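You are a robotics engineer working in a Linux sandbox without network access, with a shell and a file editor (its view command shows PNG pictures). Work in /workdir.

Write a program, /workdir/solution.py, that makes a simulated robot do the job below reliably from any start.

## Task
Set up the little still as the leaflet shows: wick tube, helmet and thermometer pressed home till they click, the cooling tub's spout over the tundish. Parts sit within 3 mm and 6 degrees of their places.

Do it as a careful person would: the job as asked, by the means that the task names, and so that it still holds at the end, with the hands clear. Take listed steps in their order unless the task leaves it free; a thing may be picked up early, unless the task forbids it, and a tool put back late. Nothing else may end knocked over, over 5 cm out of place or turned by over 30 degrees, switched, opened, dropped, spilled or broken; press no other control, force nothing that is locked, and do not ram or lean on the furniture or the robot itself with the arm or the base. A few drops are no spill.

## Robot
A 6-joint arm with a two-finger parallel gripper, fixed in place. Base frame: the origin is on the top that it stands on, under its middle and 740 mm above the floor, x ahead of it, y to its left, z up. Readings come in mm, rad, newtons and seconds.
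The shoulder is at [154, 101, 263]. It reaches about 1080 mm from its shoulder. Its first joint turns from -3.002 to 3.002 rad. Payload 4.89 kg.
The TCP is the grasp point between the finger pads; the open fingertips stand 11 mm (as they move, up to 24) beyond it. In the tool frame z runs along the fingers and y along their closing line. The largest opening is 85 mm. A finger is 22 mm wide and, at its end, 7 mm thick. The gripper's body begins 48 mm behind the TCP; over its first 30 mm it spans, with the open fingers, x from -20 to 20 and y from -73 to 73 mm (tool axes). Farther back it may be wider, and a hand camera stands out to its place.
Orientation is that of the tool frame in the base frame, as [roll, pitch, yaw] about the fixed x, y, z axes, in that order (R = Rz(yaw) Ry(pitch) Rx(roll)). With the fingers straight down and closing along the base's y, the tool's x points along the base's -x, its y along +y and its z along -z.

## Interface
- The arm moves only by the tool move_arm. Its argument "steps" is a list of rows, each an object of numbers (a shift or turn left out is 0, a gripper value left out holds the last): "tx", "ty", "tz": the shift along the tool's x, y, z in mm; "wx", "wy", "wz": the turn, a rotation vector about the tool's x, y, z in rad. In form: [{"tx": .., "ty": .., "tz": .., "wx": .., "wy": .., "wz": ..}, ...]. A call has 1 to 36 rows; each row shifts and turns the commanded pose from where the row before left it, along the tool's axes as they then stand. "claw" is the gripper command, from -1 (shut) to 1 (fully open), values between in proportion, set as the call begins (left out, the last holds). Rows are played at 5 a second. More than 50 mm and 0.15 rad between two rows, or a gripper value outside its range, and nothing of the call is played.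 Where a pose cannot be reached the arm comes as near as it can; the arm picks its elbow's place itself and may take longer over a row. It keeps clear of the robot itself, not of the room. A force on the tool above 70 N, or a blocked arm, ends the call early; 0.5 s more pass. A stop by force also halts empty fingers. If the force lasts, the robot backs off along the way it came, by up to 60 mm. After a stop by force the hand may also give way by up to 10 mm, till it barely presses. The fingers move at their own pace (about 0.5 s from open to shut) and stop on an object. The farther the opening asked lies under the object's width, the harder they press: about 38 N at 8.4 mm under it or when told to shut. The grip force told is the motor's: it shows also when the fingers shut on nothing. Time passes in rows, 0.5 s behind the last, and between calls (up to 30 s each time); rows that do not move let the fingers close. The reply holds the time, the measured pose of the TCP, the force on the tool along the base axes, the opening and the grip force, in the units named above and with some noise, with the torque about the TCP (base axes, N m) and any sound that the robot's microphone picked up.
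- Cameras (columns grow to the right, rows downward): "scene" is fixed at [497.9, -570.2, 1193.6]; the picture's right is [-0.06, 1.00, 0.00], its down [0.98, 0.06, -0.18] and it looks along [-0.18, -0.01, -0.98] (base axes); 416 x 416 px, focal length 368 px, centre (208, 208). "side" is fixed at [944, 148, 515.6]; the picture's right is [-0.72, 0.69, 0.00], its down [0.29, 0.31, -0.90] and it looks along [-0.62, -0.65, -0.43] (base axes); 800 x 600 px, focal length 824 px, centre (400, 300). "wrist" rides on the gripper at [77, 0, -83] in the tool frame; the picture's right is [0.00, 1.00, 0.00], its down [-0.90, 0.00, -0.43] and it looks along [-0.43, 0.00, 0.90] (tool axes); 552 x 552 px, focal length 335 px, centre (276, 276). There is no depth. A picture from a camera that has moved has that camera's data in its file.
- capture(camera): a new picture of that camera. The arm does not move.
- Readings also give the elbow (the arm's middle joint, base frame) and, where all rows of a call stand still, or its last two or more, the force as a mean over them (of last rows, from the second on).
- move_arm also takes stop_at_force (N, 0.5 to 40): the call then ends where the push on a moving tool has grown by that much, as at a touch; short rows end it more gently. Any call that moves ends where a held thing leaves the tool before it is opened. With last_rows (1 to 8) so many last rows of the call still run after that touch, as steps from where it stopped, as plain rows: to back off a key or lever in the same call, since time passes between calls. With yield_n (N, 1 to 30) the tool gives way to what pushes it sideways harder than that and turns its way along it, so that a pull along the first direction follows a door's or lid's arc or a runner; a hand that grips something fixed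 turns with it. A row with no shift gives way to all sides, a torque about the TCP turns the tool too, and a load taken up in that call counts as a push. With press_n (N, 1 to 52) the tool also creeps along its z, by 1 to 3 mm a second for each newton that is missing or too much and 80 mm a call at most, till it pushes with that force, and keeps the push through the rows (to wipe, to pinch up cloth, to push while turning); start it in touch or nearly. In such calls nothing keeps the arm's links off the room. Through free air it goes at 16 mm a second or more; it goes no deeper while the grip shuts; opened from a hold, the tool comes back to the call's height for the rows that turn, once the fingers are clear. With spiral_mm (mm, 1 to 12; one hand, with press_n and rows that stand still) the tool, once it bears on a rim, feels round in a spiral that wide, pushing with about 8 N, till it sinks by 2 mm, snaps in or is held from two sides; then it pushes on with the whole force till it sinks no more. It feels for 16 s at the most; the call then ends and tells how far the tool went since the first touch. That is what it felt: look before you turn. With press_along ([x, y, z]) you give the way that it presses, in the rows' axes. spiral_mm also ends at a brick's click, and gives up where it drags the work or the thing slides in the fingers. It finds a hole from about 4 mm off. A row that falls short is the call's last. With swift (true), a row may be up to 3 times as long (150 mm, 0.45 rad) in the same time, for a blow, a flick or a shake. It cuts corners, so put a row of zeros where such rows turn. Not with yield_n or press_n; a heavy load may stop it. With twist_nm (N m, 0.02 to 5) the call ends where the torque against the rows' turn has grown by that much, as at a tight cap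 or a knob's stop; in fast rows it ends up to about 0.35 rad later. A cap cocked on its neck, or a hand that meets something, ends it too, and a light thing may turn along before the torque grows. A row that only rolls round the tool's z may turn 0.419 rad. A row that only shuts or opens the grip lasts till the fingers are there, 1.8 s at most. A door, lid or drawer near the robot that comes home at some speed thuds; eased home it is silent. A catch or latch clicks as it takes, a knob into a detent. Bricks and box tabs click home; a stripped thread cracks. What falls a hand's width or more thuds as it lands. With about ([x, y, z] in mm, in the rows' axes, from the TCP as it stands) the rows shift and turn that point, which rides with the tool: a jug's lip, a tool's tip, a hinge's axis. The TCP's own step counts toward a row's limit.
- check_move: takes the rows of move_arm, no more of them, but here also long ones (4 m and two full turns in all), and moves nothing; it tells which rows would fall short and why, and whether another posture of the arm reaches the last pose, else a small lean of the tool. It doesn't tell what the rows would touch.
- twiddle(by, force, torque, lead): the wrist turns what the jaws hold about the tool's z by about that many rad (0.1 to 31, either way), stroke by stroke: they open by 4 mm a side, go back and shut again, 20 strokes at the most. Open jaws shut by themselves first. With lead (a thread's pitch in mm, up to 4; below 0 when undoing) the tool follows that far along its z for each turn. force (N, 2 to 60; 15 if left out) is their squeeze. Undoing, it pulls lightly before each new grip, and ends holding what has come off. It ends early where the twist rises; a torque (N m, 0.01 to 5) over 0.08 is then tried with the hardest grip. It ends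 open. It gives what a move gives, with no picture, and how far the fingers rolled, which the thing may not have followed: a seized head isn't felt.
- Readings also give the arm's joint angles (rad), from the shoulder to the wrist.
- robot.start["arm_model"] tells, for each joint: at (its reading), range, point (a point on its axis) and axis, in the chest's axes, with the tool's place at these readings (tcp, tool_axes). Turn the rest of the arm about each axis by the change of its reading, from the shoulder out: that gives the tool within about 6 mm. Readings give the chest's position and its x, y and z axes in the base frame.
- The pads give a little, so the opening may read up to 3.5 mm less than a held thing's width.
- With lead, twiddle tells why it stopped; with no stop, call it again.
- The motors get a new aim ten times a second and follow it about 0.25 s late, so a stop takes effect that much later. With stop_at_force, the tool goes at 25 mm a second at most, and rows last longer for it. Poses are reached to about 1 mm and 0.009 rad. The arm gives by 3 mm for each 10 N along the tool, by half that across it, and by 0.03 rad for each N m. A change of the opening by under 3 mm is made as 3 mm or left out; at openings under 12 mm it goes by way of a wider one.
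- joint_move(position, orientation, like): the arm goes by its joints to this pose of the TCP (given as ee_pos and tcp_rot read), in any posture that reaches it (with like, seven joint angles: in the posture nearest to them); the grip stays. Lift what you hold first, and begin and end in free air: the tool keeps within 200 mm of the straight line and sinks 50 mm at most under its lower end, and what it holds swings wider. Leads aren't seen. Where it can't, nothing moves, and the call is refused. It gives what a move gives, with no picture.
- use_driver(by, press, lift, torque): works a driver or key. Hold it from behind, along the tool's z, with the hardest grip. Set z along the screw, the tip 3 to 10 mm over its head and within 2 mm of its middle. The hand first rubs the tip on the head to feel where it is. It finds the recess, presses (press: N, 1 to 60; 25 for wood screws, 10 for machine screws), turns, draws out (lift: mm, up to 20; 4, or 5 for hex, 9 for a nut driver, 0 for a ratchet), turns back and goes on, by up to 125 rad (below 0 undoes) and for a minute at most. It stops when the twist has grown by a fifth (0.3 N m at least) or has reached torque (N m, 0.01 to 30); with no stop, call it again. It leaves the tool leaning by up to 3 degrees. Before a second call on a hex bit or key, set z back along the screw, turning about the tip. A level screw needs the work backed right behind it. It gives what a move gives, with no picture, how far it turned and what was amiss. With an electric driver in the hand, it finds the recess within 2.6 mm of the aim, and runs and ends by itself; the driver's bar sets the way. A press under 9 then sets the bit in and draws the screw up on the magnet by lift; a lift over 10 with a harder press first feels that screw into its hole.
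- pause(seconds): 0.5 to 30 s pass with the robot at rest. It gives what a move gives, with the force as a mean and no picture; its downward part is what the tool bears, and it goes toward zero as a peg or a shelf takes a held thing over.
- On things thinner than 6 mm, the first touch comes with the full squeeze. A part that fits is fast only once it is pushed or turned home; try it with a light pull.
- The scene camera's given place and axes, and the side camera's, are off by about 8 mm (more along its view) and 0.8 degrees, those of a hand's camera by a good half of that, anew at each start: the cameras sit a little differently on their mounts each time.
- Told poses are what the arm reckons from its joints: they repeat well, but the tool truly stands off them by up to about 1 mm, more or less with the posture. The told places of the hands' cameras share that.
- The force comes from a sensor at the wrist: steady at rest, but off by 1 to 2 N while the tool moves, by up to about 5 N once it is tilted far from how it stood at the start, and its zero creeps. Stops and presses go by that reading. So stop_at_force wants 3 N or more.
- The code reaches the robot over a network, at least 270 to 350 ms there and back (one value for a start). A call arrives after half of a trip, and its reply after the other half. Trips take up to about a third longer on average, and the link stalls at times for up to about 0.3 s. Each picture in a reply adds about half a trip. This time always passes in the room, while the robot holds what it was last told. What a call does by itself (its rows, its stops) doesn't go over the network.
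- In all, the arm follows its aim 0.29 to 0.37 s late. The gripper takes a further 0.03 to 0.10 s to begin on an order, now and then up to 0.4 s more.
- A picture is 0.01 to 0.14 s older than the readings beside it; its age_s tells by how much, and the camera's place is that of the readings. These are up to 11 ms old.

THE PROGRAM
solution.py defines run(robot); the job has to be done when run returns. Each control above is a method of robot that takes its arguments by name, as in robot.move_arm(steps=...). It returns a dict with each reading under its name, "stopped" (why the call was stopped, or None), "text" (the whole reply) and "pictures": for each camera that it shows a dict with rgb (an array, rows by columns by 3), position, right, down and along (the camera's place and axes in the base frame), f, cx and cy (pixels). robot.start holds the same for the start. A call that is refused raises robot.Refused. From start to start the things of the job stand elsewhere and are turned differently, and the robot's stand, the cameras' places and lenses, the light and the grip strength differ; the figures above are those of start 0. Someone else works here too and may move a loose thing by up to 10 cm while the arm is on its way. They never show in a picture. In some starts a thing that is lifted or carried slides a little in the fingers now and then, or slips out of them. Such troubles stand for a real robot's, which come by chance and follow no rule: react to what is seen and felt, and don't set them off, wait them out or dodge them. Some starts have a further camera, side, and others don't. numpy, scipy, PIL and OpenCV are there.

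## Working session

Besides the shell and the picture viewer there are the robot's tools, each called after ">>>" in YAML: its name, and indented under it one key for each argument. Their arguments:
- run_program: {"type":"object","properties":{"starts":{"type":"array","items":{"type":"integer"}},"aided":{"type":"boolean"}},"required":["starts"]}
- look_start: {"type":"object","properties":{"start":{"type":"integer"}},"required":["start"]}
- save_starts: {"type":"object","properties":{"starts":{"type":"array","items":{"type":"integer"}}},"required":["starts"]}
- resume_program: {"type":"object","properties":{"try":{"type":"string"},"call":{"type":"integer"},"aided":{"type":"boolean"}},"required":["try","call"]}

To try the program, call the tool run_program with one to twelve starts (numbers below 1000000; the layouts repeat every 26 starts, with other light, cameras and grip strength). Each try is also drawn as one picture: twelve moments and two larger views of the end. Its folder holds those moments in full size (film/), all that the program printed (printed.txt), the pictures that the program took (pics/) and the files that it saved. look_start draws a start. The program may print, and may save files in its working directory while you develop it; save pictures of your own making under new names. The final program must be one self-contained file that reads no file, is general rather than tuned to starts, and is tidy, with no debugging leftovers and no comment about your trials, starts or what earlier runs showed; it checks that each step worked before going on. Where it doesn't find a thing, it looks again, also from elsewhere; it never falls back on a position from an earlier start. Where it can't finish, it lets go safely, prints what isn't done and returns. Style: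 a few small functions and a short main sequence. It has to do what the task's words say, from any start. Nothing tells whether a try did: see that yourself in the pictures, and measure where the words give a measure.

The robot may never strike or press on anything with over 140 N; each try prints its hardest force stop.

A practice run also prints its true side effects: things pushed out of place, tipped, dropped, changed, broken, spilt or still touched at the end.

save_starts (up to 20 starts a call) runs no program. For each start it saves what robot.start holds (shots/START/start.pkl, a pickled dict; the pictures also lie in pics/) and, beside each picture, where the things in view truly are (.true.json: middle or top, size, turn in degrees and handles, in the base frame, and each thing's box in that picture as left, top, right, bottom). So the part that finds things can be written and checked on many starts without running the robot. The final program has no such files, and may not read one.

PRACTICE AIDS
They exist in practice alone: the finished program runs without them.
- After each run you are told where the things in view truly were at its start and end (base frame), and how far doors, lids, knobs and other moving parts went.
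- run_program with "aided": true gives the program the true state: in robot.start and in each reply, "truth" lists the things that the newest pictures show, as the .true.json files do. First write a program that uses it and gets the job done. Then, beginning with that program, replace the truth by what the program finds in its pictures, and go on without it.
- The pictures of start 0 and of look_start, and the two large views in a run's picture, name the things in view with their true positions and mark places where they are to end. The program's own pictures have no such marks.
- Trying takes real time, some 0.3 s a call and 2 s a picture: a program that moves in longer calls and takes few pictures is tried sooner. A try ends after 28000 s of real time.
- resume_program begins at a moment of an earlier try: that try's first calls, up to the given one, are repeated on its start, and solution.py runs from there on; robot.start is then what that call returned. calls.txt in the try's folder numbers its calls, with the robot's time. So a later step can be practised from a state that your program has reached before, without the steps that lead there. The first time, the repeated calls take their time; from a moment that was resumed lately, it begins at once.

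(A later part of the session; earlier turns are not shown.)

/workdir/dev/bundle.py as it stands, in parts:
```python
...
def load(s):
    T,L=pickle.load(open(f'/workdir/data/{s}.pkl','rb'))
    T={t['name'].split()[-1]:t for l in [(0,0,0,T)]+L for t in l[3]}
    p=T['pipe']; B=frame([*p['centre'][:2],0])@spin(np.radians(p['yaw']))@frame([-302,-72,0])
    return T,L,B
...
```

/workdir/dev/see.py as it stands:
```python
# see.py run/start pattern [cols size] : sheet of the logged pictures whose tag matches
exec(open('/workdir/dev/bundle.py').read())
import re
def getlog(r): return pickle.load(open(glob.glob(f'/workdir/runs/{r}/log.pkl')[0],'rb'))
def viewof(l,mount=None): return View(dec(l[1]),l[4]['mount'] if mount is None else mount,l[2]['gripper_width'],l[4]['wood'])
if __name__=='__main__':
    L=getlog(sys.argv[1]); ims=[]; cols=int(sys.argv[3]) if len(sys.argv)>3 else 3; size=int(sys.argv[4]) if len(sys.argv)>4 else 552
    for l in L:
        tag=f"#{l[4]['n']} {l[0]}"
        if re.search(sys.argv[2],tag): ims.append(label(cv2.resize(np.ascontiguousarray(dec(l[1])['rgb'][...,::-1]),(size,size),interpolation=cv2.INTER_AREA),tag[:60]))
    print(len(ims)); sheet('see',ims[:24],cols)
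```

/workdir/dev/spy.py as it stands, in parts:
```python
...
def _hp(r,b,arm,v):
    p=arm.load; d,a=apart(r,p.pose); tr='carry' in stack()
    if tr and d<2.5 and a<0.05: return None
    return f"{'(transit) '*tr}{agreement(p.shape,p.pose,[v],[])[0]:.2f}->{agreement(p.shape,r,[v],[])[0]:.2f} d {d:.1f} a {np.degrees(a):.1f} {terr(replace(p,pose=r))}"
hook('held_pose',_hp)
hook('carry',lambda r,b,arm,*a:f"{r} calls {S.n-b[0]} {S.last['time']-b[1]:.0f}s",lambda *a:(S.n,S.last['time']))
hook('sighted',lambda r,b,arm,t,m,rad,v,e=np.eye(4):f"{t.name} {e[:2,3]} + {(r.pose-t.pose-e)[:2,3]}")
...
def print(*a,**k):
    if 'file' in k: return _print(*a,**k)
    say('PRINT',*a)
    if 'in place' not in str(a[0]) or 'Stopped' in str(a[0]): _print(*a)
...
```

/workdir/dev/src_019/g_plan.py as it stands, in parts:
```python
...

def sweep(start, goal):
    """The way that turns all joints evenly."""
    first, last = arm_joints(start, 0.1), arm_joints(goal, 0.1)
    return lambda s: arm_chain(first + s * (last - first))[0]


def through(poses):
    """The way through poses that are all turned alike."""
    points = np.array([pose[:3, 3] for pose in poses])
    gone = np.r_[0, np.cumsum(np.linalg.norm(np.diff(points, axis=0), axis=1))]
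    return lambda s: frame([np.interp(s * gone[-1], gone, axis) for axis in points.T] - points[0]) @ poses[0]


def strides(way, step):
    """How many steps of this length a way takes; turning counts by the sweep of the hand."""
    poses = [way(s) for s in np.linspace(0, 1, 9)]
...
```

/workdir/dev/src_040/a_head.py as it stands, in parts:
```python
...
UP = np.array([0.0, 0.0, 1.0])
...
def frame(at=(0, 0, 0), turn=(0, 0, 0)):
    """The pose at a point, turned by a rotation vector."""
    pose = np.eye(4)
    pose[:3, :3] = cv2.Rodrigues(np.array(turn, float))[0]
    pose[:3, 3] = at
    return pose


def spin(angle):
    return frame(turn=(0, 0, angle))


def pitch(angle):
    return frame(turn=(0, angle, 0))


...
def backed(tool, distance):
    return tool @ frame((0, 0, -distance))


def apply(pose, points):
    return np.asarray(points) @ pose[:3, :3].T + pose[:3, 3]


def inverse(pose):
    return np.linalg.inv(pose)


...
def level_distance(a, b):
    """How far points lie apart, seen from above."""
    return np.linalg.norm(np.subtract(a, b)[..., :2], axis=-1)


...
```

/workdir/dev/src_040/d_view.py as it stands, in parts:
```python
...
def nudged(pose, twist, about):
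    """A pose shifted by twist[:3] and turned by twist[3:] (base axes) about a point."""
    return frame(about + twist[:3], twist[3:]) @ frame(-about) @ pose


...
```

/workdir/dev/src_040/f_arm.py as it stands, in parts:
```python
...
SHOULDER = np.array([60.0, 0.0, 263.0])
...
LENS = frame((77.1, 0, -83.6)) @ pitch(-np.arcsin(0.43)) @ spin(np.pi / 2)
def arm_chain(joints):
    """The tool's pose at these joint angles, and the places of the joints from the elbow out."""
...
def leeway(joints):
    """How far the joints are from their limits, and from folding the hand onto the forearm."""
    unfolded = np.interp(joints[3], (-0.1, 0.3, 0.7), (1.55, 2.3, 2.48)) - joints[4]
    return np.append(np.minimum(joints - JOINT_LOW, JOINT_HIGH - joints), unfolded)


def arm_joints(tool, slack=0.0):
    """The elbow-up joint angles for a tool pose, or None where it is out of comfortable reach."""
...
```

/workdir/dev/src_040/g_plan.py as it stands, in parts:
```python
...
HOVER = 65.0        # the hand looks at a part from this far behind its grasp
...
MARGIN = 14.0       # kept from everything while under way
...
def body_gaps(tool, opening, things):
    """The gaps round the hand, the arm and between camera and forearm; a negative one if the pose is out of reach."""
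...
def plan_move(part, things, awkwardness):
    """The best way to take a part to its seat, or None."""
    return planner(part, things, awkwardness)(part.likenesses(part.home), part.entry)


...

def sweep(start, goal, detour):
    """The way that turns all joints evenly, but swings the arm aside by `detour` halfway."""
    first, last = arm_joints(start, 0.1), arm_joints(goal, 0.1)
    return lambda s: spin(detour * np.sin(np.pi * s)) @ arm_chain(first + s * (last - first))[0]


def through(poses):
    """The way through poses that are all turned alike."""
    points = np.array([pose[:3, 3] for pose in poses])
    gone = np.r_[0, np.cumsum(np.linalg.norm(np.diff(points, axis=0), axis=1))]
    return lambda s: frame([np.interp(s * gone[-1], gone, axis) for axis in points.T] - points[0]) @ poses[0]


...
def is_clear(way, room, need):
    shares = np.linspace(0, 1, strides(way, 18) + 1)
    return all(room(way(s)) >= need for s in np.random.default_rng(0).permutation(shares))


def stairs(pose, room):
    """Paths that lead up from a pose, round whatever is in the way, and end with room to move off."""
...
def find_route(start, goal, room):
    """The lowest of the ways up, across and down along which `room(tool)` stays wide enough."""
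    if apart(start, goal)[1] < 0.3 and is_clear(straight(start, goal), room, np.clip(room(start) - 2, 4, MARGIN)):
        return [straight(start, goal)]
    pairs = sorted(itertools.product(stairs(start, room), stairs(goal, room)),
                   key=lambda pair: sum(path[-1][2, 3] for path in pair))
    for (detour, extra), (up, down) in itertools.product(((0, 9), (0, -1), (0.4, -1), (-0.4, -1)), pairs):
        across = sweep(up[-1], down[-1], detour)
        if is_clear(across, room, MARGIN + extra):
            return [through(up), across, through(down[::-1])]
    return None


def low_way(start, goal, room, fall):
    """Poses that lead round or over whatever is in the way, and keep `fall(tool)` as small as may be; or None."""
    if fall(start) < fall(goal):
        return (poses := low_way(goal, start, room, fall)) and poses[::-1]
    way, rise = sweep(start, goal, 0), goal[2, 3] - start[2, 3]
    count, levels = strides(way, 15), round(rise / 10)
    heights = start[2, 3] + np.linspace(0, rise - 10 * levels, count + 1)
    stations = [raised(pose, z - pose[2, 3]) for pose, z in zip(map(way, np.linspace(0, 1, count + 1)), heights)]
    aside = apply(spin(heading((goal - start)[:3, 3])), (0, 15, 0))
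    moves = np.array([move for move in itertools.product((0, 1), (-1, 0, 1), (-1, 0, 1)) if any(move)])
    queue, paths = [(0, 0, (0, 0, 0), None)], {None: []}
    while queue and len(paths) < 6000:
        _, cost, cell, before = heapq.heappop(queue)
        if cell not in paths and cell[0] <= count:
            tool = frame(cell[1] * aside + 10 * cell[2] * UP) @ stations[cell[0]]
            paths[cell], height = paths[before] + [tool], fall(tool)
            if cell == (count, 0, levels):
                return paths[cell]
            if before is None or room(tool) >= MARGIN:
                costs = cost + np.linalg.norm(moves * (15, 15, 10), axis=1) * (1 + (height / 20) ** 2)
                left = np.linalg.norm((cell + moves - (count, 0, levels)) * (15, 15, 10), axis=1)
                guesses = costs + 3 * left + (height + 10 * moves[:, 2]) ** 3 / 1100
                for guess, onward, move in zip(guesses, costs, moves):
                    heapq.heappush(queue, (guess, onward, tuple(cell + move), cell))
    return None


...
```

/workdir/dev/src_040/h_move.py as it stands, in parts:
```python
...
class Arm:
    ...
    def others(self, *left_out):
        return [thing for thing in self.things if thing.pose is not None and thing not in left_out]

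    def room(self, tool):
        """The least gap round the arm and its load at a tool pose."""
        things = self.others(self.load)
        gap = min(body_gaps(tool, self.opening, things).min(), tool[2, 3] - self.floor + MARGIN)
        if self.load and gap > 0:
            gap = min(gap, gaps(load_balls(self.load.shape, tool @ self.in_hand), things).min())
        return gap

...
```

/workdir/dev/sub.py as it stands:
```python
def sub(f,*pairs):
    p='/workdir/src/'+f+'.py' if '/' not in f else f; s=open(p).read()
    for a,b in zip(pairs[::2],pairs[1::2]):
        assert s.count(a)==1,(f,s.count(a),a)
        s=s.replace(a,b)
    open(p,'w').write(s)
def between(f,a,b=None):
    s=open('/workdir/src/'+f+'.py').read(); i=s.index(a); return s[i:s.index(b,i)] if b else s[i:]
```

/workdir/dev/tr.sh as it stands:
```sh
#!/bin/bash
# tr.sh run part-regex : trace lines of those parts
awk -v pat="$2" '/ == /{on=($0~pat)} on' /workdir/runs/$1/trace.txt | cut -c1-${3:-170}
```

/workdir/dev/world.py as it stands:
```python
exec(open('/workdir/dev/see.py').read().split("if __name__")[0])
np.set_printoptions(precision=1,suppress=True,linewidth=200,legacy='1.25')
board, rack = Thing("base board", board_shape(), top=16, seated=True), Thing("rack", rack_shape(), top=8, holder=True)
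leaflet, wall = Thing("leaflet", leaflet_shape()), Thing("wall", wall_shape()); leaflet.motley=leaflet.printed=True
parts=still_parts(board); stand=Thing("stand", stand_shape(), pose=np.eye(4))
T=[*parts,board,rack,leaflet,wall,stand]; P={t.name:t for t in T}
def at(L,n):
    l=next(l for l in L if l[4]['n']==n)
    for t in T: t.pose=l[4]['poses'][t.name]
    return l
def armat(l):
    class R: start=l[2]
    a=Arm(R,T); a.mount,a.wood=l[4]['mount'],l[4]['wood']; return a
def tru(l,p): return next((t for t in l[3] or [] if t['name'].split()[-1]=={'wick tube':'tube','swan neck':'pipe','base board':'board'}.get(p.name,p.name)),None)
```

>>> run_program:
  starts: [2000,2001,2002,2003,2004,2005,2006,2007,2008,2009,2010,2011]
  aided: true

```text
start 2000: the program ran to its end; ended at 1505 s after 609 calls; force stops 0; side effects: none; picture: runs/042_start2000/film.png
truly, at the start (base frame, mm): spirit burner middle [432.0, -632.0, 16.0], turned -136.0 degrees; iron trivet middle [236.0, -978.0, 35.0], turned -7.0 degrees; copper boiler middle [301.0, -803.0, 36.0], turned -154.0 degrees; mash sieve middle [486.0, -529.0, 16.0], turned 135.0 degrees; sample flask middle [413.0, -384.0, 22.0], turned -107.0 degrees; enamel tundish middle [44.0, -469.0, 16.0], turned -129.0 degrees; cooling tub middle [461.0, -199.0, 34.0], turned 41.0 degrees; copper worm middle [374.0, -247.0, 20.0], turned 77.0 degrees; swan neck pipe middle [230.0, -251.0, 53.0], turned 90.0 degrees; brass wick tube middle [187.0, -677.0, 10.0], turned -178.0 degrees; copper helmet middle [455.0, -901.0, 35.0], turned -162.0 degrees; still thermometer middle [35.0, -327.0, 12.0], turned 72.0 degrees
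truly, at the end (base frame, mm): spirit burner middle [290.0, -630.0, 32.0], turned -152.0 degrees; iron trivet middle [291.0, -630.0, 51.0], turned 90.0 degrees; copper boiler middle [291.0, -629.0, 116.0], turned -155.0 degrees; mash sieve middle [291.0, -629.0, 149.0], turned 105.0 degrees; sample flask middle [350.0, -470.0, 38.0], turned -106.0 degrees; enamel tundish middle [350.0, -470.0, 62.0], turned -117.0 degrees; cooling tub middle [308.0, -469.0, 126.0], turned 90.0 degrees; copper worm middle [291.0, -469.0, 138.0], turned 135.0 degrees; swan neck pipe middle [291.0, -549.0, 206.0], turned 90.0 degrees; brass wick tube middle [290.0, -630.0, 52.0], turned 166.0 degrees; copper helmet middle [291.0, -629.0, 177.0], turned 60.0 degrees; still thermometer middle [291.0, -629.0, 252.0], turned 177.0 degrees

start 2001: the program ran to its end; ended at 625 s after 77 calls; force stops 0; side effects: none; picture: runs/042_start2001/film.png
truly, at the start (base frame, mm): spirit burner middle [460.0, -675.0, 16.0], turned -178.0 degrees; iron trivet middle [344.0, -919.0, 35.0], turned 164.0 degrees; copper boiler middle [124.0, -542.0, 36.0], turned -174.0 degrees; mash sieve middle [381.0, -729.0, 16.0], turned -154.0 degrees; sample flask middle [389.0, -181.0, 22.0], turned -112.0 degrees; enamel tundish middle [135.0, -422.0, 16.0], turned -78.0 degrees; cooling tub middle [436.0, -286.0, 34.0], turned 130.0 degrees; copper worm middle [57.0, -272.0, 42.0], turned 25.0 degrees; swan neck pipe middle [230.0, -201.0, 53.0], turned 90.0 degrees; brass wick tube middle [437.0, -448.0, 10.0], turned 33.0 degrees; copper helmet middle [483.0, -540.0, 35.0], turned 136.0 degrees; still thermometer middle [404.0, -555.0, 12.0], turned 60.0 degrees
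truly, at the end (base frame, mm): spirit burner middle [460.0, -675.0, 16.0], turned -178.0 degrees; iron trivet middle [344.0, -919.0, 35.0], turned 164.0 degrees; copper boiler middle [124.0, -542.0, 36.0], turned -174.0 degrees; mash sieve middle [381.0, -729.0, 16.0], turned -154.0 degrees; sample flask middle [389.0, -181.0, 22.0], turned -112.0 degrees; enamel tundish middle [135.0, -422.0, 16.0], turned -78.0 degrees; cooling tub middle [436.0, -286.0, 34.0], turned 130.0 degrees; copper worm middle [57.0, -272.0, 42.0], turned 25.0 degrees; swan neck pipe middle [230.0, -201.0, 53.0], turned 90.0 degrees; brass wick tube middle [437.0, -448.0, 10.0], turned 33.0 degrees; copper helmet middle [483.0, -540.0, 35.0], turned 136.0 degrees; still thermometer middle [404.0, -555.0, 12.0], turned 60.0 degrees
burner: there is no free way
burner: there is no free way
burner: there is no free way
burner: there is no free way
burner: there is no free way
burner: there is no free way
burner: there is no free way
burner: there is no free way
burner: there is no free way
burner: there is no free way
burner: there is no free way
burner: there is no free way
burner: there is no free way
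burner: there is no free way
Stopped, as the burner could not be put in place. Not done: burner, wick tube, trivet, boiler, sieve, helmet, flask, tundish, tub, worm, swan neck, thermometer.

start 2002: the program ran to its end; ended at 1289 s after 560 calls; force stops 0; side effects: none; picture: runs/042_start2002/film.png
truly, at the start (base frame, mm): spirit burner middle [165.0, -695.0, 16.0], turned -86.0 degrees; iron trivet middle [414.0, -958.0, 35.0], turned 72.0 degrees; copper boiler middle [505.0, -675.0, 36.0], turned 0.0 degrees; mash sieve middle [124.0, -579.0, 16.0], turned -174.0 degrees; sample flask middle [400.0, -334.0, 22.0], turned 27.0 degrees; enamel tundish middle [148.0, -516.0, 16.0], turned -56.0 degrees; cooling tub middle [160.0, -399.0, 34.0], turned 84.0 degrees; copper worm middle [302.0, -392.0, 42.0], turned 174.0 degrees; swan neck pipe middle [229.0, -251.0, 53.0], turned 90.0 degrees; brass wick tube middle [416.0, -415.0, 10.0], turned -153.0 degrees; copper helmet middle [334.0, -829.0, 35.0], turned -73.0 degrees; still thermometer middle [409.0, -197.0, 12.0], turned -168.0 degrees
truly, at the end (base frame, mm): spirit burner middle [290.0, -630.0, 32.0], turned -86.0 degrees; iron trivet middle [290.0, -629.0, 51.0], turned -30.0 degrees; copper boiler middle [290.0, -629.0, 116.0], turned -15.0 degrees; mash sieve middle [290.0, -629.0, 149.0], turned -146.0 degrees; sample flask middle [350.0, -470.0, 38.0], turned 12.0 degrees; enamel tundish middle [350.0, -470.0, 62.0], turned -26.0 degrees; cooling tub middle [306.0, -470.0, 126.0], turned 90.0 degrees; copper worm middle [289.0, -469.0, 138.0], turned -93.0 degrees; swan neck pipe middle [289.0, -549.0, 207.0], turned 90.0 degrees; brass wick tube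 middle [290.0, -630.0, 52.0], turned 179.0 degrees; copper helmet middle [290.0, -629.0, 177.0], turned -79.0 degrees; still thermometer middle [289.0, -628.0, 252.0], turned 163.0 degrees

start 2003: the program ran to its end; ended at 1812 s after 700 calls; force stops 0; side effects: none; picture: runs/042_start2003/film.png
truly, at the start (base frame, mm): spirit burner middle [501.0, -737.0, 16.0], turned -107.0 degrees; iron trivet middle [351.0, -942.0, 35.0], turned -53.0 degrees; copper boiler middle [386.0, -765.0, 36.0], turned 52.0 degrees; mash sieve middle [212.0, -677.0, 16.0], turned 143.0 degrees; sample flask middle [345.0, -339.0, 22.0], turned 4.0 degrees; enamel tundish middle [365.0, -232.0, 16.0], turned 115.0 degrees; cooling tub middle [423.0, -43.0, 34.0], turned -54.0 degrees; copper worm middle [441.0, -359.0, 42.0], turned 134.0 degrees; swan neck pipe middle [228.0, -200.0, 53.0], turned 90.0 degrees; copper helmet middle [186.0, -808.0, 35.0], turned -55.0 degrees; still thermometer middle [446.0, -485.0, 12.0], turned 154.0 degrees
truly, at the end (base frame, mm): spirit burner middle [289.0, -578.0, 32.0], turned -122.0 degrees; iron trivet middle [289.0, -579.0, 51.0], turned -30.0 degrees; copper boiler middle [288.0, -578.0, 116.0], turned 52.0 degrees; mash sieve middle [288.0, -579.0, 149.0], turned -157.0 degrees; sample flask middle [349.0, -419.0, 38.0], turned -85.0 degrees; enamel tundish middle [349.0, -419.0, 62.0], turned 129.0 degrees; cooling tub middle [306.0, -419.0, 126.0], turned 90.0 degrees; copper worm middle [290.0, -419.0, 138.0], turned -23.0 degrees; swan neck pipe middle [290.0, -498.0, 207.0], turned 89.0 degrees; copper helmet middle [288.0, -578.0, 177.0], turned -42.0 degrees; still thermometer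 middle [288.0, -578.0, 252.0], turned 168.0 degrees
worm: it slipped out of the fingers
worm: it has swung too far in the fingers

start 2004: the program ran to its end; ended at 1342 s after 562 calls; force stops 0; side effects: none; picture: runs/042_start2004/film.png
truly, at the start (base frame, mm): spirit burner middle [450.0, -408.0, 16.0], turned 133.0 degrees; iron trivet middle [340.0, -938.0, 35.0], turned -61.0 degrees; copper boiler middle [402.0, -780.0, 36.0], turned 2.0 degrees; mash sieve middle [273.0, -722.0, 16.0], turned 87.0 degrees; sample flask middle [394.0, -297.0, 22.0], turned 34.0 degrees; enamel tundish middle [459.0, -34.0, 16.0], turned -141.0 degrees; cooling tub middle [470.0, -212.0, 34.0], turned 73.0 degrees; copper worm middle [146.0, -387.0, 42.0], turned -34.0 degrees; swan neck pipe middle [230.0, -200.0, 53.0], turned 90.0 degrees; brass wick tube middle [164.0, -580.0, 10.0], turned 16.0 degrees; copper helmet middle [463.0, -599.0, 35.0], turned -83.0 degrees; still thermometer middle [441.0, -516.0, 12.0], turned 89.0 degrees
truly, at the end (base frame, mm): spirit burner middle [289.0, -579.0, 32.0], turned 103.0 degrees; iron trivet middle [290.0, -579.0, 51.0], turned -150.0 degrees; copper boiler middle [289.0, -580.0, 116.0], turned 2.0 degrees; mash sieve middle [290.0, -580.0, 149.0], turned 72.0 degrees; sample flask middle [350.0, -420.0, 38.0], turned 34.0 degrees; enamel tundish middle [350.0, -420.0, 62.0], turned 173.0 degrees; cooling tub middle [307.0, -419.0, 126.0], turned 90.0 degrees; copper worm middle [289.0, -419.0, 138.0], turned -2.0 degrees; swan neck pipe middle [289.0, -501.0, 206.0], turned 90.0 degrees; brass wick tube middle [289.0, -579.0, 52.0], turned 31.0 degrees; copper helmet middle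 [289.0, -580.0, 177.0], turned -89.0 degrees; still thermometer middle [289.0, -580.0, 252.0], turned 103.0 degrees

start 2005: the program ran to its end; ended at 2076 s after 773 calls; force stops 0; side effects: none; picture: runs/042_start2005/film.png
truly, at the start (base frame, mm): spirit burner middle [497.0, -784.0, 16.0], turned -130.0 degrees; iron trivet middle [270.0, -975.0, 35.0], turned -59.0 degrees; copper boiler middle [304.0, -807.0, 36.0], turned -85.0 degrees; mash sieve middle [402.0, -662.0, 16.0], turned 1.0 degrees; sample flask middle [398.0, -90.0, 22.0], turned -21.0 degrees; enamel tundish middle [391.0, -373.0, 16.0], turned 35.0 degrees; cooling tub middle [479.0, -533.0, 34.0], turned 122.0 degrees; copper worm middle [228.0, -383.0, 37.0], turned -139.0 degrees; swan neck pipe middle [230.0, -251.0, 53.0], turned 90.0 degrees; brass wick tube middle [412.0, -153.0, 10.0], turned -15.0 degrees; copper helmet middle [457.0, -913.0, 35.0], turned 93.0 degrees; still thermometer middle [473.0, -342.0, 12.0], turned 16.0 degrees
truly, at the end (base frame, mm): spirit burner middle [289.0, -630.0, 32.0], turned -144.0 degrees; iron trivet middle [289.0, -630.0, 51.0], turned -30.0 degrees; copper boiler middle [290.0, -629.0, 116.0], turned 137.0 degrees; mash sieve middle [291.0, -630.0, 149.0], turned -179.0 degrees; sample flask middle [350.0, -471.0, 38.0], turned -51.0 degrees; enamel tundish middle [350.0, -471.0, 62.0], turned 28.0 degrees; cooling tub middle [307.0, -470.0, 126.0], turned 90.0 degrees; copper worm middle [290.0, -470.0, 138.0], turned 169.0 degrees; swan neck pipe middle [290.0, -550.0, 206.0], turned 90.0 degrees; brass wick tube middle [289.0, -630.0, 52.0], turned -30.0 degrees; copper helmet middle [290.0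, -629.0, 177.0], turned 31.0 degrees; still thermometer middle [290.0, -629.0, 252.0], turned -16.0 degrees
boiler: something has been moved
boiler: it slipped out of the fingers
worm: it slipped out of the fingers

start 2006: the program ran to its end; ended at 1523 s after 606 calls; force stops 0; side effects: none; picture: runs/042_start2006/film.png
truly, at the start (base frame, mm): spirit burner middle [487.0, -757.0, 16.0], turned 10.0 degrees; iron trivet middle [375.0, -822.0, 35.0], turned -11.0 degrees; copper boiler middle [234.0, -859.0, 36.0], turned -73.0 degrees; mash sieve middle [407.0, -480.0, 16.0], turned 111.0 degrees; sample flask middle [456.0, -267.0, 22.0], turned -1.0 degrees; enamel tundish middle [433.0, -368.0, 16.0], turned -139.0 degrees; cooling tub middle [407.0, -39.0, 34.0], turned 154.0 degrees; copper worm middle [360.0, -303.0, 20.0], turned -171.0 degrees; swan neck pipe middle [229.0, -201.0, 53.0], turned 90.0 degrees; brass wick tube middle [480.0, -537.0, 10.0], turned 96.0 degrees; copper helmet middle [469.0, -609.0, 35.0], turned -14.0 degrees; still thermometer middle [382.0, -277.0, 9.0], turned -163.0 degrees
truly, at the end (base frame, mm): spirit burner middle [290.0, -580.0, 32.0], turned -5.0 degrees; iron trivet middle [290.0, -579.0, 51.0], turned -30.0 degrees; copper boiler middle [290.0, -578.0, 116.0], turned -58.0 degrees; mash sieve middle [289.0, -578.0, 149.0], turned 157.0 degrees; sample flask middle [350.0, -419.0, 38.0], turned -32.0 degrees; enamel tundish middle [350.0, -419.0, 62.0], turned -139.0 degrees; cooling tub middle [308.0, -420.0, 126.0], turned 90.0 degrees; copper worm middle [291.0, -418.0, 138.0], turned 135.0 degrees; swan neck pipe middle [291.0, -498.0, 207.0], turned 89.0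 degrees; brass wick tube middle [290.0, -580.0, 52.0], turned 85.0 degrees; copper helmet middle [290.0, -578.0, 177.0], turned -23.0 degrees; still thermometer middle [290.0, -577.0, 252.0], turned 105.0 degrees

start 2007: the program ran to its end; ended at 1444 s after 594 calls; force stops 0; side effects: none; picture: runs/042_start2007/film.png
truly, at the start (base frame, mm): spirit burner middle [499.0, -638.0, 16.0], turned 137.0 degrees; iron trivet middle [330.0, -906.0, 35.0], turned -65.0 degrees; copper boiler middle [209.0, -725.0, 36.0], turned 151.0 degrees; mash sieve middle [370.0, -794.0, 16.0], turned -175.0 degrees; sample flask middle [451.0, -509.0, 22.0], turned 151.0 degrees; enamel tundish middle [169.0, -346.0, 16.0], turned -136.0 degrees; cooling tub middle [463.0, -277.0, 34.0], turned -142.0 degrees; copper worm middle [416.0, -45.0, 42.0], turned -148.0 degrees; swan neck pipe middle [230.0, -201.0, 53.0], turned 90.0 degrees; brass wick tube middle [313.0, -118.0, 18.0], turned -72.0 degrees; copper helmet middle [458.0, -919.0, 35.0], turned 138.0 degrees; still thermometer middle [462.0, -367.0, 12.0], turned 7.0 degrees
truly, at the end (base frame, mm): spirit burner middle [290.0, -580.0, 32.0], turned 122.0 degrees; iron trivet middle [290.0, -580.0, 51.0], turned -150.0 degrees; copper boiler middle [290.0, -579.0, 116.0], turned 150.0 degrees; mash sieve middle [290.0, -579.0, 149.0], turned -147.0 degrees; sample flask middle [350.0, -421.0, 38.0], turned -177.0 degrees; enamel tundish middle [351.0, -421.0, 62.0], turned -136.0 degrees; cooling tub middle [306.0, -420.0, 126.0], turned 90.0 degrees; copper worm middle [289.0, -419.0, 138.0], turned 166.0 degrees; swan neck pipe middle [290.0, -499.0, 206.0], turned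 90.0 degrees; brass wick tube middle [290.0, -580.0, 52.0], turned -99.0 degrees; copper helmet middle [290.0, -579.0, 177.0], turned -149.0 degrees; still thermometer middle [290.0, -579.0, 252.0], turned -23.0 degrees
sieve: something has been moved

start 2008: the program ran to its end; ended at 1368 s after 568 calls; force stops 0; side effects: none; picture: runs/042_start2008/film.png
truly, at the start (base frame, mm): spirit burner middle [294.0, -829.0, 16.0], turned -149.0 degrees; iron trivet middle [431.0, -629.0, 35.0], turned -39.0 degrees; copper boiler middle [254.0, -728.0, 36.0], turned -82.0 degrees; mash sieve middle [425.0, -893.0, 16.0], turned -15.0 degrees; sample flask middle [406.0, -320.0, 22.0], turned -123.0 degrees; enamel tundish middle [465.0, -210.0, 16.0], turned -88.0 degrees; cooling tub middle [419.0, -111.0, 34.0], turned -125.0 degrees; copper worm middle [374.0, -251.0, 42.0], turned -68.0 degrees; swan neck pipe middle [229.0, -201.0, 53.0], turned 90.0 degrees; brass wick tube middle [122.0, -293.0, 10.0], turned 33.0 degrees; copper helmet middle [409.0, -780.0, 35.0], turned 138.0 degrees; still thermometer middle [484.0, -382.0, 12.0], turned 131.0 degrees
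truly, at the end (base frame, mm): spirit burner middle [289.0, -580.0, 32.0], turned -149.0 degrees; iron trivet middle [290.0, -580.0, 51.0], turned -30.0 degrees; copper boiler middle [290.0, -580.0, 116.0], turned -81.0 degrees; mash sieve middle [289.0, -579.0, 149.0], turned -121.0 degrees; sample flask middle [350.0, -419.0, 38.0], turned -77.0 degrees; enamel tundish middle [350.0, -419.0, 62.0], turned -57.0 degrees; cooling tub middle [306.0, -419.0, 126.0], turned 90.0 degrees; copper worm middle [288.0, -419.0, 138.0], turned -97.0 degrees; swan neck pipe middle [290.0, -500.0, 206.0], turned 91.0 degrees; brass wick tube middle [289.0, -580.0, 52.0], turned 62.0 degrees; copper helmet middle [290.0, -580.0, 177.0], turned 130.0 degrees; still thermometer middle [291.0, -580.0, 252.0], turned 102.0 degrees

start 2009: the program ran to its end; ended at 1400 s after 577 calls; force stops 0; side effects: none; picture: runs/042_start2009/film.png
truly, at the start (base frame, mm): spirit burner middle [463.0, -551.0, 16.0], turned 67.0 degrees; iron trivet middle [331.0, -945.0, 35.0], turned 108.0 degrees; copper boiler middle [363.0, -784.0, 36.0], turned 49.0 degrees; mash sieve middle [478.0, -816.0, 16.0], turned -119.0 degrees; sample flask middle [427.0, -420.0, 22.0], turned 72.0 degrees; enamel tundish middle [173.0, -408.0, 16.0], turned -4.0 degrees; cooling tub middle [424.0, -285.0, 34.0], turned -96.0 degrees; copper worm middle [357.0, -285.0, 20.0], turned 65.0 degrees; swan neck pipe middle [229.0, -201.0, 53.0], turned 90.0 degrees; brass wick tube middle [171.0, -541.0, 10.0], turned -14.0 degrees; copper helmet middle [221.0, -780.0, 35.0], turned -143.0 degrees; still thermometer middle [351.0, -129.0, 12.0], turned 128.0 degrees
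truly, at the end (base frame, mm): spirit burner middle [289.0, -580.0, 32.0], turned 53.0 degrees; iron trivet middle [290.0, -581.0, 51.0], turned 90.0 degrees; copper boiler middle [289.0, -580.0, 116.0], turned 44.0 degrees; mash sieve middle [288.0, -580.0, 149.0], turned -120.0 degrees; sample flask middle [350.0, -420.0, 38.0], turned 56.0 degrees; enamel tundish middle [350.0, -420.0, 62.0], turned 41.0 degrees; cooling tub middle [307.0, -421.0, 126.0], turned 90.0 degrees; copper worm middle [289.0, -421.0, 138.0], turned -177.0 degrees; swan neck pipe middle [289.0, -501.0, 207.0], turned 90.0 degrees; brass wick tube middle [289.0, -580.0, 52.0], turned -14.0 degrees; copper helmet middle [289.0, -580.0, 177.0], turned -135.0 degrees; still thermometer middle [289.0, -580.0, 252.0], turned 108.0 degrees

start 2010: the program ran to its end; ended at 1669 s after 639 calls; force stops 0; side effects: none; picture: runs/042_start2010/film.png
truly, at the start (base frame, mm): spirit burner middle [186.0, -636.0, 16.0], turned -70.0 degrees; iron trivet middle [240.0, -847.0, 35.0], turned -59.0 degrees; copper boiler middle [283.0, -696.0, 36.0], turned 93.0 degrees; mash sieve middle [448.0, -439.0, 16.0], turned -158.0 degrees; sample flask middle [378.0, -204.0, 22.0], turned -124.0 degrees; enamel tundish middle [225.0, -306.0, 10.0], turned -178.0 degrees; cooling tub middle [479.0, -283.0, 34.0], turned -21.0 degrees; copper worm middle [258.0, -191.0, 28.0], turned -80.0 degrees; swan neck pipe middle [230.0, -151.0, 53.0], turned 90.0 degrees; brass wick tube middle [506.0, -46.0, 10.0], turned -85.0 degrees; copper helmet middle [455.0, -622.0, 35.0], turned 178.0 degrees; still thermometer middle [215.0, -437.0, 9.0], turned -137.0 degrees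; leaflet middle [14.0, -709.0, 133.0], turned 99.0 degrees
truly, at the end (base frame, mm): spirit burner middle [290.0, -530.0, 32.0], turned -55.0 degrees; iron trivet middle [290.0, -529.0, 51.0], turned -150.0 degrees; copper boiler middle [291.0, -530.0, 116.0], turned 92.0 degrees; mash sieve middle [290.0, -529.0, 149.0], turned 173.0 degrees; sample flask middle [350.0, -370.0, 38.0], turned -78.0 degrees; enamel tundish middle [350.0, -370.0, 62.0], turned -115.0 degrees; cooling tub middle [308.0, -370.0, 126.0], turned 90.0 degrees; copper worm middle [291.0, -370.0, 138.0], turned -136.0 degrees; swan neck pipe middle [290.0, -450.0, 206.0], turned 90.0 degrees; brass wick tube middle [290.0, -530.0, 52.0], turned -124.0 degrees; copper helmet middle [291.0, -530.0, 177.0], turned 178.0 degrees; still thermometer middle [290.0, -530.0, 252.0], turned -138.0 degrees

start 2011: the program ran to its end; ended at 1596 s after 676 calls; force stops 0; side effects: none; picture: runs/042_start2011/film.png
truly, at the start (base frame, mm): spirit burner middle [446.0, -915.0, 16.0], turned -81.0 degrees; iron trivet middle [352.0, -933.0, 35.0], turned -91.0 degrees; copper boiler middle [322.0, -740.0, 36.0], turned -152.0 degrees; mash sieve middle [462.0, -522.0, 16.0], turned 142.0 degrees; sample flask middle [483.0, -434.0, 22.0], turned -70.0 degrees; enamel tundish middle [419.0, -86.0, 16.0], turned -172.0 degrees; cooling tub middle [486.0, -244.0, 34.0], turned 125.0 degrees; copper worm middle [368.0, -304.0, 42.0], turned 101.0 degrees; swan neck pipe middle [229.0, -201.0, 53.0], turned 90.0 degrees; brass wick tube middle [428.0, -320.0, 10.0], turned -69.0 degrees; copper helmet middle [452.0, -700.0, 35.0], turned -66.0 degrees; still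 thermometer middle [162.0, -473.0, 12.0], turned -169.0 degrees
truly, at the end (base frame, mm): spirit burner middle [290.0, -580.0, 32.0], turned -171.0 degrees; iron trivet middle [290.0, -580.0, 51.0], turned 90.0 degrees; copper boiler middle [291.0, -580.0, 116.0], turned 34.0 degrees; mash sieve middle [291.0, -580.0, 149.0], turned 144.0 degrees; sample flask middle [350.0, -420.0, 38.0], turned -84.0 degrees; enamel tundish middle [350.0, -420.0, 62.0], turned 157.0 degrees; cooling tub middle [307.0, -420.0, 126.0], turned 90.0 degrees; copper worm middle [290.0, -420.0, 138.0], turned 93.0 degrees; swan neck pipe middle [291.0, -500.0, 206.0], turned 91.0 degrees; copper helmet middle [291.0, -580.0, 177.0], turned -88.0 degrees; still thermometer middle [291.0, -580.0, 252.0], turned -169.0 degrees
wick tube: it has swung too far in the fingers
boiler: it slipped out of the fingers
```

```bash
cd /workdir; export OMP_NUM_THREADS=1 OPENBLAS_NUM_THREADS=1; head -50 runs/042_start2001/trace.txt | cut -c1-200; dev/tr.sh 042_start2011 wick 180 | grep -E "PRINT|snap|misfit|press"
```

```text
#2   find_board 0.53 [ 300.9 -504.4]
#5   combed 0.37
#15   calibrate_on 0.69 [-3.3  2.9 -4.7] [ 0.2 -0.  -0.1] 12s
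#35   survey 10
#35   calibrate_on 0.73 [-3.5  2.7 -4.7] [ 0.2 -0.  -0. ]
#35   jogged 0.41 -> 0.41 tilt 0 -> 0 at [  56.9 -271.7   42. ]
#35   jogged 0.26 -> 0.26 tilt 62 -> 62 at [ 475.8 -673.1   10. ]
#35   identify found [('burner', 0.64), ('wick tube', 0.69), ('trivet', 0.66), ('boiler', 0.72), ('sieve', 0.79), ('helmet', 0.88), ('flask', 0.77), ('tub', 0.73), ('thermometer', 0.87)] missing ['tun
#35   jogged 0.41 -> 0.41 tilt 0 -> 0 at [  56.9 -271.7   42. ]
#35   jogged 0.43 -> 0.43 tilt 0 -> 0 at [ 135.  -422.7   15.6]
#35   identify found [] missing ['tundish', 'worm'] 25s
#35   jogged 0.41 -> 0.41 tilt 0 -> 0 at [  56.9 -271.7   42. ]
#35   jogged 0.43 -> 0.43 tilt 0 -> 0 at [ 135.  -422.7   15.6]
#35   identify found [] missing ['tundish', 'worm'] 34s
#42   identify found [('tundish', 0.58)] missing ['worm']
#49   jogged 0.49 -> 0.49 tilt 0 -> 0 at [  56.8 -272.3   42. ]
#49   identify found [('worm', 0.49)] missing [] 12s
#49      burner err [ 0.2 -0.8 -0.5] tilt 0.0/0
#49      wick tube err [-0.2 -0.3 -0.5] tilt 0.0/0
#49      trivet err [ 0.5 -0.2  0. ] tilt 0.0/0 yaw 0.2
#49      boiler err [-0.3 -0.8  0. ] tilt 0.0/0
#49      sieve err [ 0.1 -0.9 -0.5] tilt 0.0/0
#49      helmet err [-0.2 -0.4  0. ] tilt 0.0/0
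#49      flask err [-0.  -0.4  0. ] tilt 0.0/0
#49      tundish err [ 0.1 -0.9 -0.4] tilt 0.0/0
#49      tub err [ 0.3 -0.1  0. ] tilt 0.0/0 yaw -0.4
#49      worm err [-0.2 -0.3  0. ] tilt 0.0/0
#49      swan neck err [ 0.  -0.7 -0.7] tilt 0.0/0 yaw 0.1
#49      thermometer err [0.2 0.  0. ] tilt 0.0/0
#49   find_everything mount [-3.5  2.7 -4.7] board [ 303.  -507.9] leaflet [  80.  -862.7] [80.0, -862.0, 133.0] rack [227.8  72.9   0. ] 230s
#49 == burner 198.4 try 0 err [ 0.2 -0.8 -0.5] tilt 0.0/0
#49   plan_move cost 5.0 w 44 lift 14 lean 0/0 at [ 460.2 -675.8   30.8] 14s
#50   take TROUBLE there is no free way
#50 PRINT burner: there is no free way
#51   let_go 
#51   find_nearby TROUBLE there is no free way
#51   recheck 
#51   study burner err [ 0.2 -0.8 -0.5] tilt 0.0/0
#51 == burner 242.0 try 1 err [ 0.2 -0.8 -0.5] tilt 0.0/0
#51   plan_move cost 6.4 w 44 lift 14 lean 0/0 at [ 460.2 -675.8   30.8] 12s
#52   take TROUBLE there is no free way
#52 PRINT burner: there is no free way
#53   let_go 
#53   find_nearby TROUBLE there is no free way
#53   recheck 
#53   study burner err [ 0.2 -0.8 -0.5] tilt 0.0/0
#53 == burner 279.1 try 2 err [ 0.2 -0.8 -0.5] tilt 0.0/0
#53   plan_move cost 6.7 w 44 lift 14 lean 0/0 at [ 460.2 -675.8   30.8] 10s
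#54   take TROUBLE there is no free way
#54 PRINT burner: there is no free way
#102 PRINT wick tube: it has swung too far in the fingers
#128   misfit burner 0.12 score 0.70 crown [-0.1 -0.3  0.3] err [ 0.2 -0.3 -0.2] tilt 0.2/0
#176    MOVE wick tube:follow<shift<press<seat<put<move_home [] wrist_force: [0.0, 3.3, 16.9] | gripper_width: 15.6 | heard: snap
#176   press clicked True sank [-0.6  0.3 -1.5] calls 3 F [-0.3  3.4 15. ]
#186   misfit wick tube 0.27 score 0.85 crown [0.1 0.4 0. ] err [ 0.2 -0.1 -0.5] tilt 1.1/0
#186 PRINT wick tube: in place
```

```bash
cd /workdir && export OMP_NUM_THREADS=1 OPENBLAS_NUM_THREADS=1; cat > /tmp/a2.py <<'E'
exec(open('/workdir/dev/world.py').read())
import time
L=getlog('042_start2001')
l=L[-1]; print(l[4]['n'],l[0]); arm=armat(l)
poses=pickle.load(open('/workdir/runs/042_start2001/poses.pkl','rb'))
for t in T: t.pose=poses[t.name]
print(arm.tool, l[2]['joint angles'], arm_joints(arm.tool,1), leeway(arm_joints(arm.tool,1)).round(2).tolist())
print(arm.room(arm.tool), body_gaps(arm.tool,85,arm.others()))
for op in (85,57):
    arm.opening=op
    t0=time.time(); ups=stairs(arm.tool,arm.room); print(op,[u[-1][:3,3] for u in ups],time.time()-t0)
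for z in (0,30,100):
  for y in range(-24,25,12): print(z,[round(float(arm.room(frame((x,y,z))@arm.tool)),1) for x in range(-36,37,12)])
plan=plan_move(P['burner'],arm.others(P['burner']),arm.awkwardness); goal=backed(plan.pick,HOVER)
downs=stairs(goal,arm.room); print([u[-1][:3,3] for u in downs])
if ups:
  for k in (0,-1):
    w=sweep(ups[k][-1],downs[-1][-1],0)
    for s in np.linspace(0,1,15): print(w(s)[:3,3],arm_joints(w(s),1), arm.room(w(s)))
E
python /tmp/a2.py
```

```text
49 :look_at<look_round<look_closer<find_parts<find_everything
[[  -0.5    0.9   -0.    38.2]
 [   0.9    0.5    0.  -239.3]
 [   0.    -0.    -1.   199. ]
 [   0.     0.     0.     1. ]] [-2.244, -0.648, 0.0, 2.641, 1.991, 1.578, -1.194] [-2.2 -0.6  2.6  2.   1.6 -1.2] [0.66, 0.25, 0.08, 2.61, 1.22, 1.71, 0.9]
22.487520217895508 [187.9  25.   22.5 307.   25.   25.  115.6]
85 [array([  38.2, -239.3,  199. ]), array([  38.2, -239.3,  217. ]), array([  38.2, -239.3,  235. ]), array([  38.2, -239.3,  253. ]), array([  38.2, -239.3,  271. ]), array([  38.2, -239.3,  289. ]), array([  38.2, -239.3,  307. ]), array([  38.2, -239.3,  325. ]), array([  38.2, -239.3,  343. ]), array([  38.2, -239.3,  361. ]), array([  38.2, -239.3,  379. ]), array([  38.2, -239.3,  397. ]), array([  38.2, -239.3,  415. ]), array([  38.2, -239.3,  433. ])] 0.03912806510925293
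57 [array([  38.2, -239.3,  199. ]), array([  38.2, -239.3,  217. ]), array([  38.2, -239.3,  235. ]), array([  38.2, -239.3,  253. ]), array([  38.2, -239.3,  271. ]), array([  38.2, -239.3,  289. ]), array([  38.2, -239.3,  307. ]), array([  38.2, -239.3,  325. ]), array([  38.2, -239.3,  343. ]), array([  38.2, -239.3,  361. ]), array([  38.2, -239.3,  379. ]), array([  38.2, -239.3,  397. ]), array([  38.2, -239.3,  415. ]), array([  38.2, -239.3,  433. ])] 0.04002499580383301
0 [-4.2, -3.2, 8.8, 12.8, 15.0, 16.9, 18.8]
0 [-5.0, -3.2, 8.8, 20.8, 25.0, 25.0, 25.0]
0 [-6.0, 1.8, 11.7, 22.5, 25.0, 25.0, 25.0]
0 [-1.6, 7.1, 17.6, 25.0, 25.0, 25.0, 25.0]
0 [3.4, 13.1, 21.9, 25.0, 25.0, 25.0, 25.0]
30 [-4.2, -3.2, 8.8, 12.8, 15.0, 16.9, 18.8]
30 [-5.0, -3.2, 8.8, 20.8, 25.0, 25.0, 25.0]
30 [-6.0, 1.8, 11.7, 22.5, 25.0, 25.0, 25.0]
30 [-1.6, 7.1, 17.6, 25.0, 25.0, 25.0, 25.0]
30 [3.4, 13.1, 21.9, 25.0, 25.0, 25.0, 25.0]
100 [-4.2, -3.2, 8.8, 12.8, 15.0, 16.9, 18.8]
100 [-5.0, -3.2, 8.8, 20.8, 25.0, 25.0, 25.0]
100 [-6.0, 1.8, 11.7, 22.5, 25.0, 25.0, 25.0]
100 [-1.6, 7.1, 17.6, 25.0, 25.0, 25.0, 25.0]
100 [3.4, 13.1, 21.9, 25.0, 25.0, 25.0, 25.0]
[array([ 460.2, -675.8,   95.8]), array([ 460.2, -675.8,  113.8]), array([ 460.2, -675.8,  131.8]), array([ 460.2, -675.8,  149.8]), array([ 460.2, -675.8,  167.8]), array([ 460.2, -675.8,  185.8]), array([ 460.2, -675.8,  203.8]), array([ 460.2, -675.8,  221.8]), array([ 460.2, -675.8,  239.8]), array([ 460.2, -675.8,  257.8]), array([ 460.2, -675.8,  275.8]), array([ 460.2, -675.8,  293.8]), array([ 460.2, -675.8,  311.8]), array([ 460.2, -675.8,  329.8]), array([ 460.2, -675.8,  347.8]), array([ 460.2, -675.8,  365.8]), array([ 460.2, -675.8,  383.8]), array([ 460.2, -675.8,  401.8]), array([ 460.2, -675.8,  419.8]), array([ 460.2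, -675.8,  437.8])]
[  38.2 -239.3  199. ] [-2.2 -0.6  2.6  2.   1.6 -1.2] 22.487520217895508
[  31.4 -276.4  242. ] [-2.2 -0.5  2.5  1.9  1.6 -1.2] -2.062061309814453
[  29.5 -316.7  281.6] [-2.1 -0.4  2.3  1.9  1.6 -1.2] -36.539560317993164
[  33.1 -359.4  317.5] [-2.  -0.3  2.2  1.8  1.6 -1.2] -32.24278259277344
[  42.8 -403.6  349.5] [-1.9 -0.2  2.   1.8  1.6 -1.2] -18.771358489990234
[  58.9 -448.1  377.5] [-1.9 -0.1  1.9  1.7  1.6 -1.2] -0.6121368408203125
[  81.8 -491.8  401.2] [-1.8 -0.   1.7  1.7  1.6 -1.2] 18.121597290039062
[ 111.2 -533.5  420.6] [-1.7  0.1  1.6  1.6  1.6 -1.2] 25.0
[ 147.2 -571.9  435.7] [-1.7  0.2  1.4  1.6  1.6 -1.2] 25.0
[ 189.1 -606.   446.4] [-1.6  0.3  1.3  1.5  1.6 -1.2] 25.0
[ 236.4 -634.5  452.8] [-1.5  0.4  1.1  1.5  1.6 -1.2] 25.0
[ 288.2 -656.5  455. ] [-1.4  0.5  1.   1.4  1.6 -1.2] 25.0
[ 343.5 -671.2  453.1] [-1.4  0.6  0.8  1.4  1.6 -1.2] 25.0
[ 401.3 -677.7  447.3] [-1.3  0.7  0.6  1.3  1.6 -1.2] 25.0
[ 460.2 -675.8  437.8] [-1.2  0.8  0.5  1.3  1.6 -1.2] 25.0
[  38.2 -239.3  433. ] [-2.2 -0.7  2.1  1.3  1.6 -1.2] 22.487520217895508
[  36.1 -269.6  462.7] [-2.2 -0.6  1.9  1.3  1.6 -1.2] 6.0118255615234375
[  37.  -303.7  488.5] [-2.1 -0.5  1.8  1.3  1.6 -1.2] -25.669795989990234
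[  42.  -341.1  510. ] [-2.  -0.4  1.7  1.3  1.6 -1.2] -34.40133094787598
[  51.7 -381.   527. ] [-1.9 -0.3  1.6  1.3  1.6 -1.2] -12.986202239990234
[  67.  -422.5  539.3] [-1.9 -0.2  1.5  1.3  1.6 -1.2] 1.1659469604492188
[  88.2 -464.4  546.8] [-1.8 -0.1  1.4  1.3  1.6 -1.2] 13.610183715820312
[ 115.6 -505.6  549.5] [-1.7  0.   1.3  1.3  1.6 -1.2] 25.0
[ 149.4 -544.9  547.3] [-1.7  0.1  1.2  1.3  1.6 -1.2] 25.0
[ 189.2 -581.   540.2] [-1.6  0.2  1.   1.3  1.6 -1.2] 25.0
[ 234.9 -612.8  528.4] [-1.5  0.4  0.9  1.3  1.6 -1.2] 25.0
[ 285.7 -639.2  512.1] [-1.4  0.5  0.8  1.3  1.6 -1.2] 25.0
[ 340.9 -659.   491.3] [-1.4  0.6  0.7  1.3  1.6 -1.2] 25.0
[ 399.4 -671.4  466.5] [-1.3  0.7  0.6  1.3  1.6 -1.2] 25.0
[ 460.2 -675.8  437.8] [-1.2  0.8  0.5  1.3  1.6 -1.2] 25.0
```

```bash
cd /workdir && export OMP_NUM_THREADS=1 OPENBLAS_NUM_THREADS=1; cp -r src /tmp/src_old; python - <<'E'
exec(open('dev/sub.py').read())
sub('g_plan',between('g_plan','def sweep(','def through('),'''def sweep(start, goal):
    """The way that turns all joints evenly."""
    first, last = arm_joints(start, 0.1), arm_joints(goal, 0.1)
    return lambda s: arm_chain(first + s * (last - first))[0]


def detours(start, goal):
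    """Pairs of sweeps that meet where the arm has swung aside: halfway, at first or at last."""
    for swing, share in itertools.product((0.4, -0.4, 0.8, -0.8, 1.2, -1.2), (0.5, 0, 1)):
        via = nudged(sweep(start, goal)(share), np.r_[0, 0, 0, swing * UP], SHOULDER)
        if arm_joints(via) is not None:
            yield sweep(start, via), sweep(via, goal)


''',
between('g_plan','    for (detour, extra), (up, down)','    return None\n\n\ndef low_way'),'''    for extra, (up, down) in itertools.product((9, -1), pairs):
        if is_clear(across := sweep(up[-1], down[-1]), room, MARGIN + extra):
            return [through(up), across, through(down[::-1])]
    for up, down in pairs[::-10]:
        for ways in detours(up[-1], down[-1]):
            if all(is_clear(way, room, MARGIN - 1) for way in ways):
                return [through(up), *ways, through(down[::-1])]
''',
"way, rise = sweep(start, goal, 0), goal","way, rise = sweep(start, goal), goal")
E
grep -n "sweep(" src/*.py dev/spy.py | cut -c1-140
cat > /tmp/rt.py <<'E'
# routes from random look poses to a hover pose over the table
exec(open('/workdir/dev/world.py').read())
import time
rng=np.random.default_rng(1)
for run,n in (('042_start2001',49),('040_start201',60),('040_start195',45),('040_start192',60)):
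    L=getlog(run); l=next(l for l in L if 'take' in l[0]) if run!='042_start2001' else L[-1]
    for t in T: t.pose=l[4]['poses'][t.name]
    arm=armat(l); goals=[]
    def sample_pose(near):
        while True:
            point=apply(board.pose,(rng.uniform(100,540) if near else rng.uniform(-540,540),rng.uniform(-260,300),20))
            cam=backed(frame(point)@spin(rng.uniform(0,6.28))@pitch(-rng.choice((1.5,1.3,1.13,0.95,0.8))-np.pi/2)@spin(-np.pi/2),rng.uniform(160,330))
            tool=cam@inverse(LENS)
            if arm_joints(tool) is not None and arm.room(tool)>MARGIN+4 and (not near or level_distance(tool[:3,3],SHOULDER)<400): return tool
    bad=0; two=0; t0=time.time(); worst=0
    for k in range(150):
        a,b=sample_pose(True),sample_pose(False); t1=time.time()
        r=find_route(a,b,arm.room); worst=max(worst,time.time()-t1)
        if r is None: bad+=1; print('   none',k,a[:3,3],arm_joints(a),b[:3,3],arm_joints(b))
        else: two+=len(r)==4
    print(run,'none',bad,'detours',two,f'{time.time()-t0:.0f}s worst {worst:.0f}',flush=True)
E
(SRC=/tmp/src_old timeout 550 python /tmp/rt.py > /tmp/rt_old.txt 2>&1 &); timeout 550 python /tmp/rt.py > /tmp/rt_new.txt 2>&1; sleep 20; grep -v "   none" /tmp/rt_old.txt; cat /tmp/rt_new.txt
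```

```text
src/g_plan.py:261:def sweep(start, goal):
src/g_plan.py:270:        via = nudged(sweep(start, goal)(share), np.r_[0, 0, 0, swing * UP], SHOULDER)
src/g_plan.py:272:            yield sweep(start, via), sweep(via, goal)
src/g_plan.py:321:        if is_clear(across := sweep(up[-1], down[-1]), room, MARGIN + extra):
src/g_plan.py:334:    way, rise = sweep(start, goal), goal[2, 3] - start[2, 3]
042_start2001 none 0 detours 0 64s worst 14
040_start201 none 4 detours 0 88s worst 8
040_start195 none 1 detours 0 57s worst 12
042_start2001 none 0 detours 2 61s worst 13
   none 32 [-131.5  129.1  221.1] [ 1.9 -0.7  2.6  1.9  1.6  2.1] [-43.  631.8 202.9] [ 1.5  0.4  1.8  2.4  1.5 -0.5]
   none 53 [-134.5  108.7  183. ] [ 2.  -0.7  2.7  2.   1.6  1.7] [235.8 588.2 152.2] [0.9 0.5 1.8 2.2 1.2 1.3]
   none 118 [-125.2  140.   200.3] [ 1.9 -0.7  2.7  1.9  1.6  1.6] [100.7 736.6 207.7] [1.3 0.7 1.3 2.  1.6 0.3]
   none 140 [-161.2  134.8  175.5] [ 2.2 -0.4  2.6  2.2  1.7  1.8] [-52.7 471.9 224.3] [1.5 0.1 2.1 2.2 1.6 2.8]
040_start201 none 4 detours 4 69s worst 7
040_start195 none 0 detours 1 49s worst 11
040_start192 none 0 detours 1 40s worst 7
```

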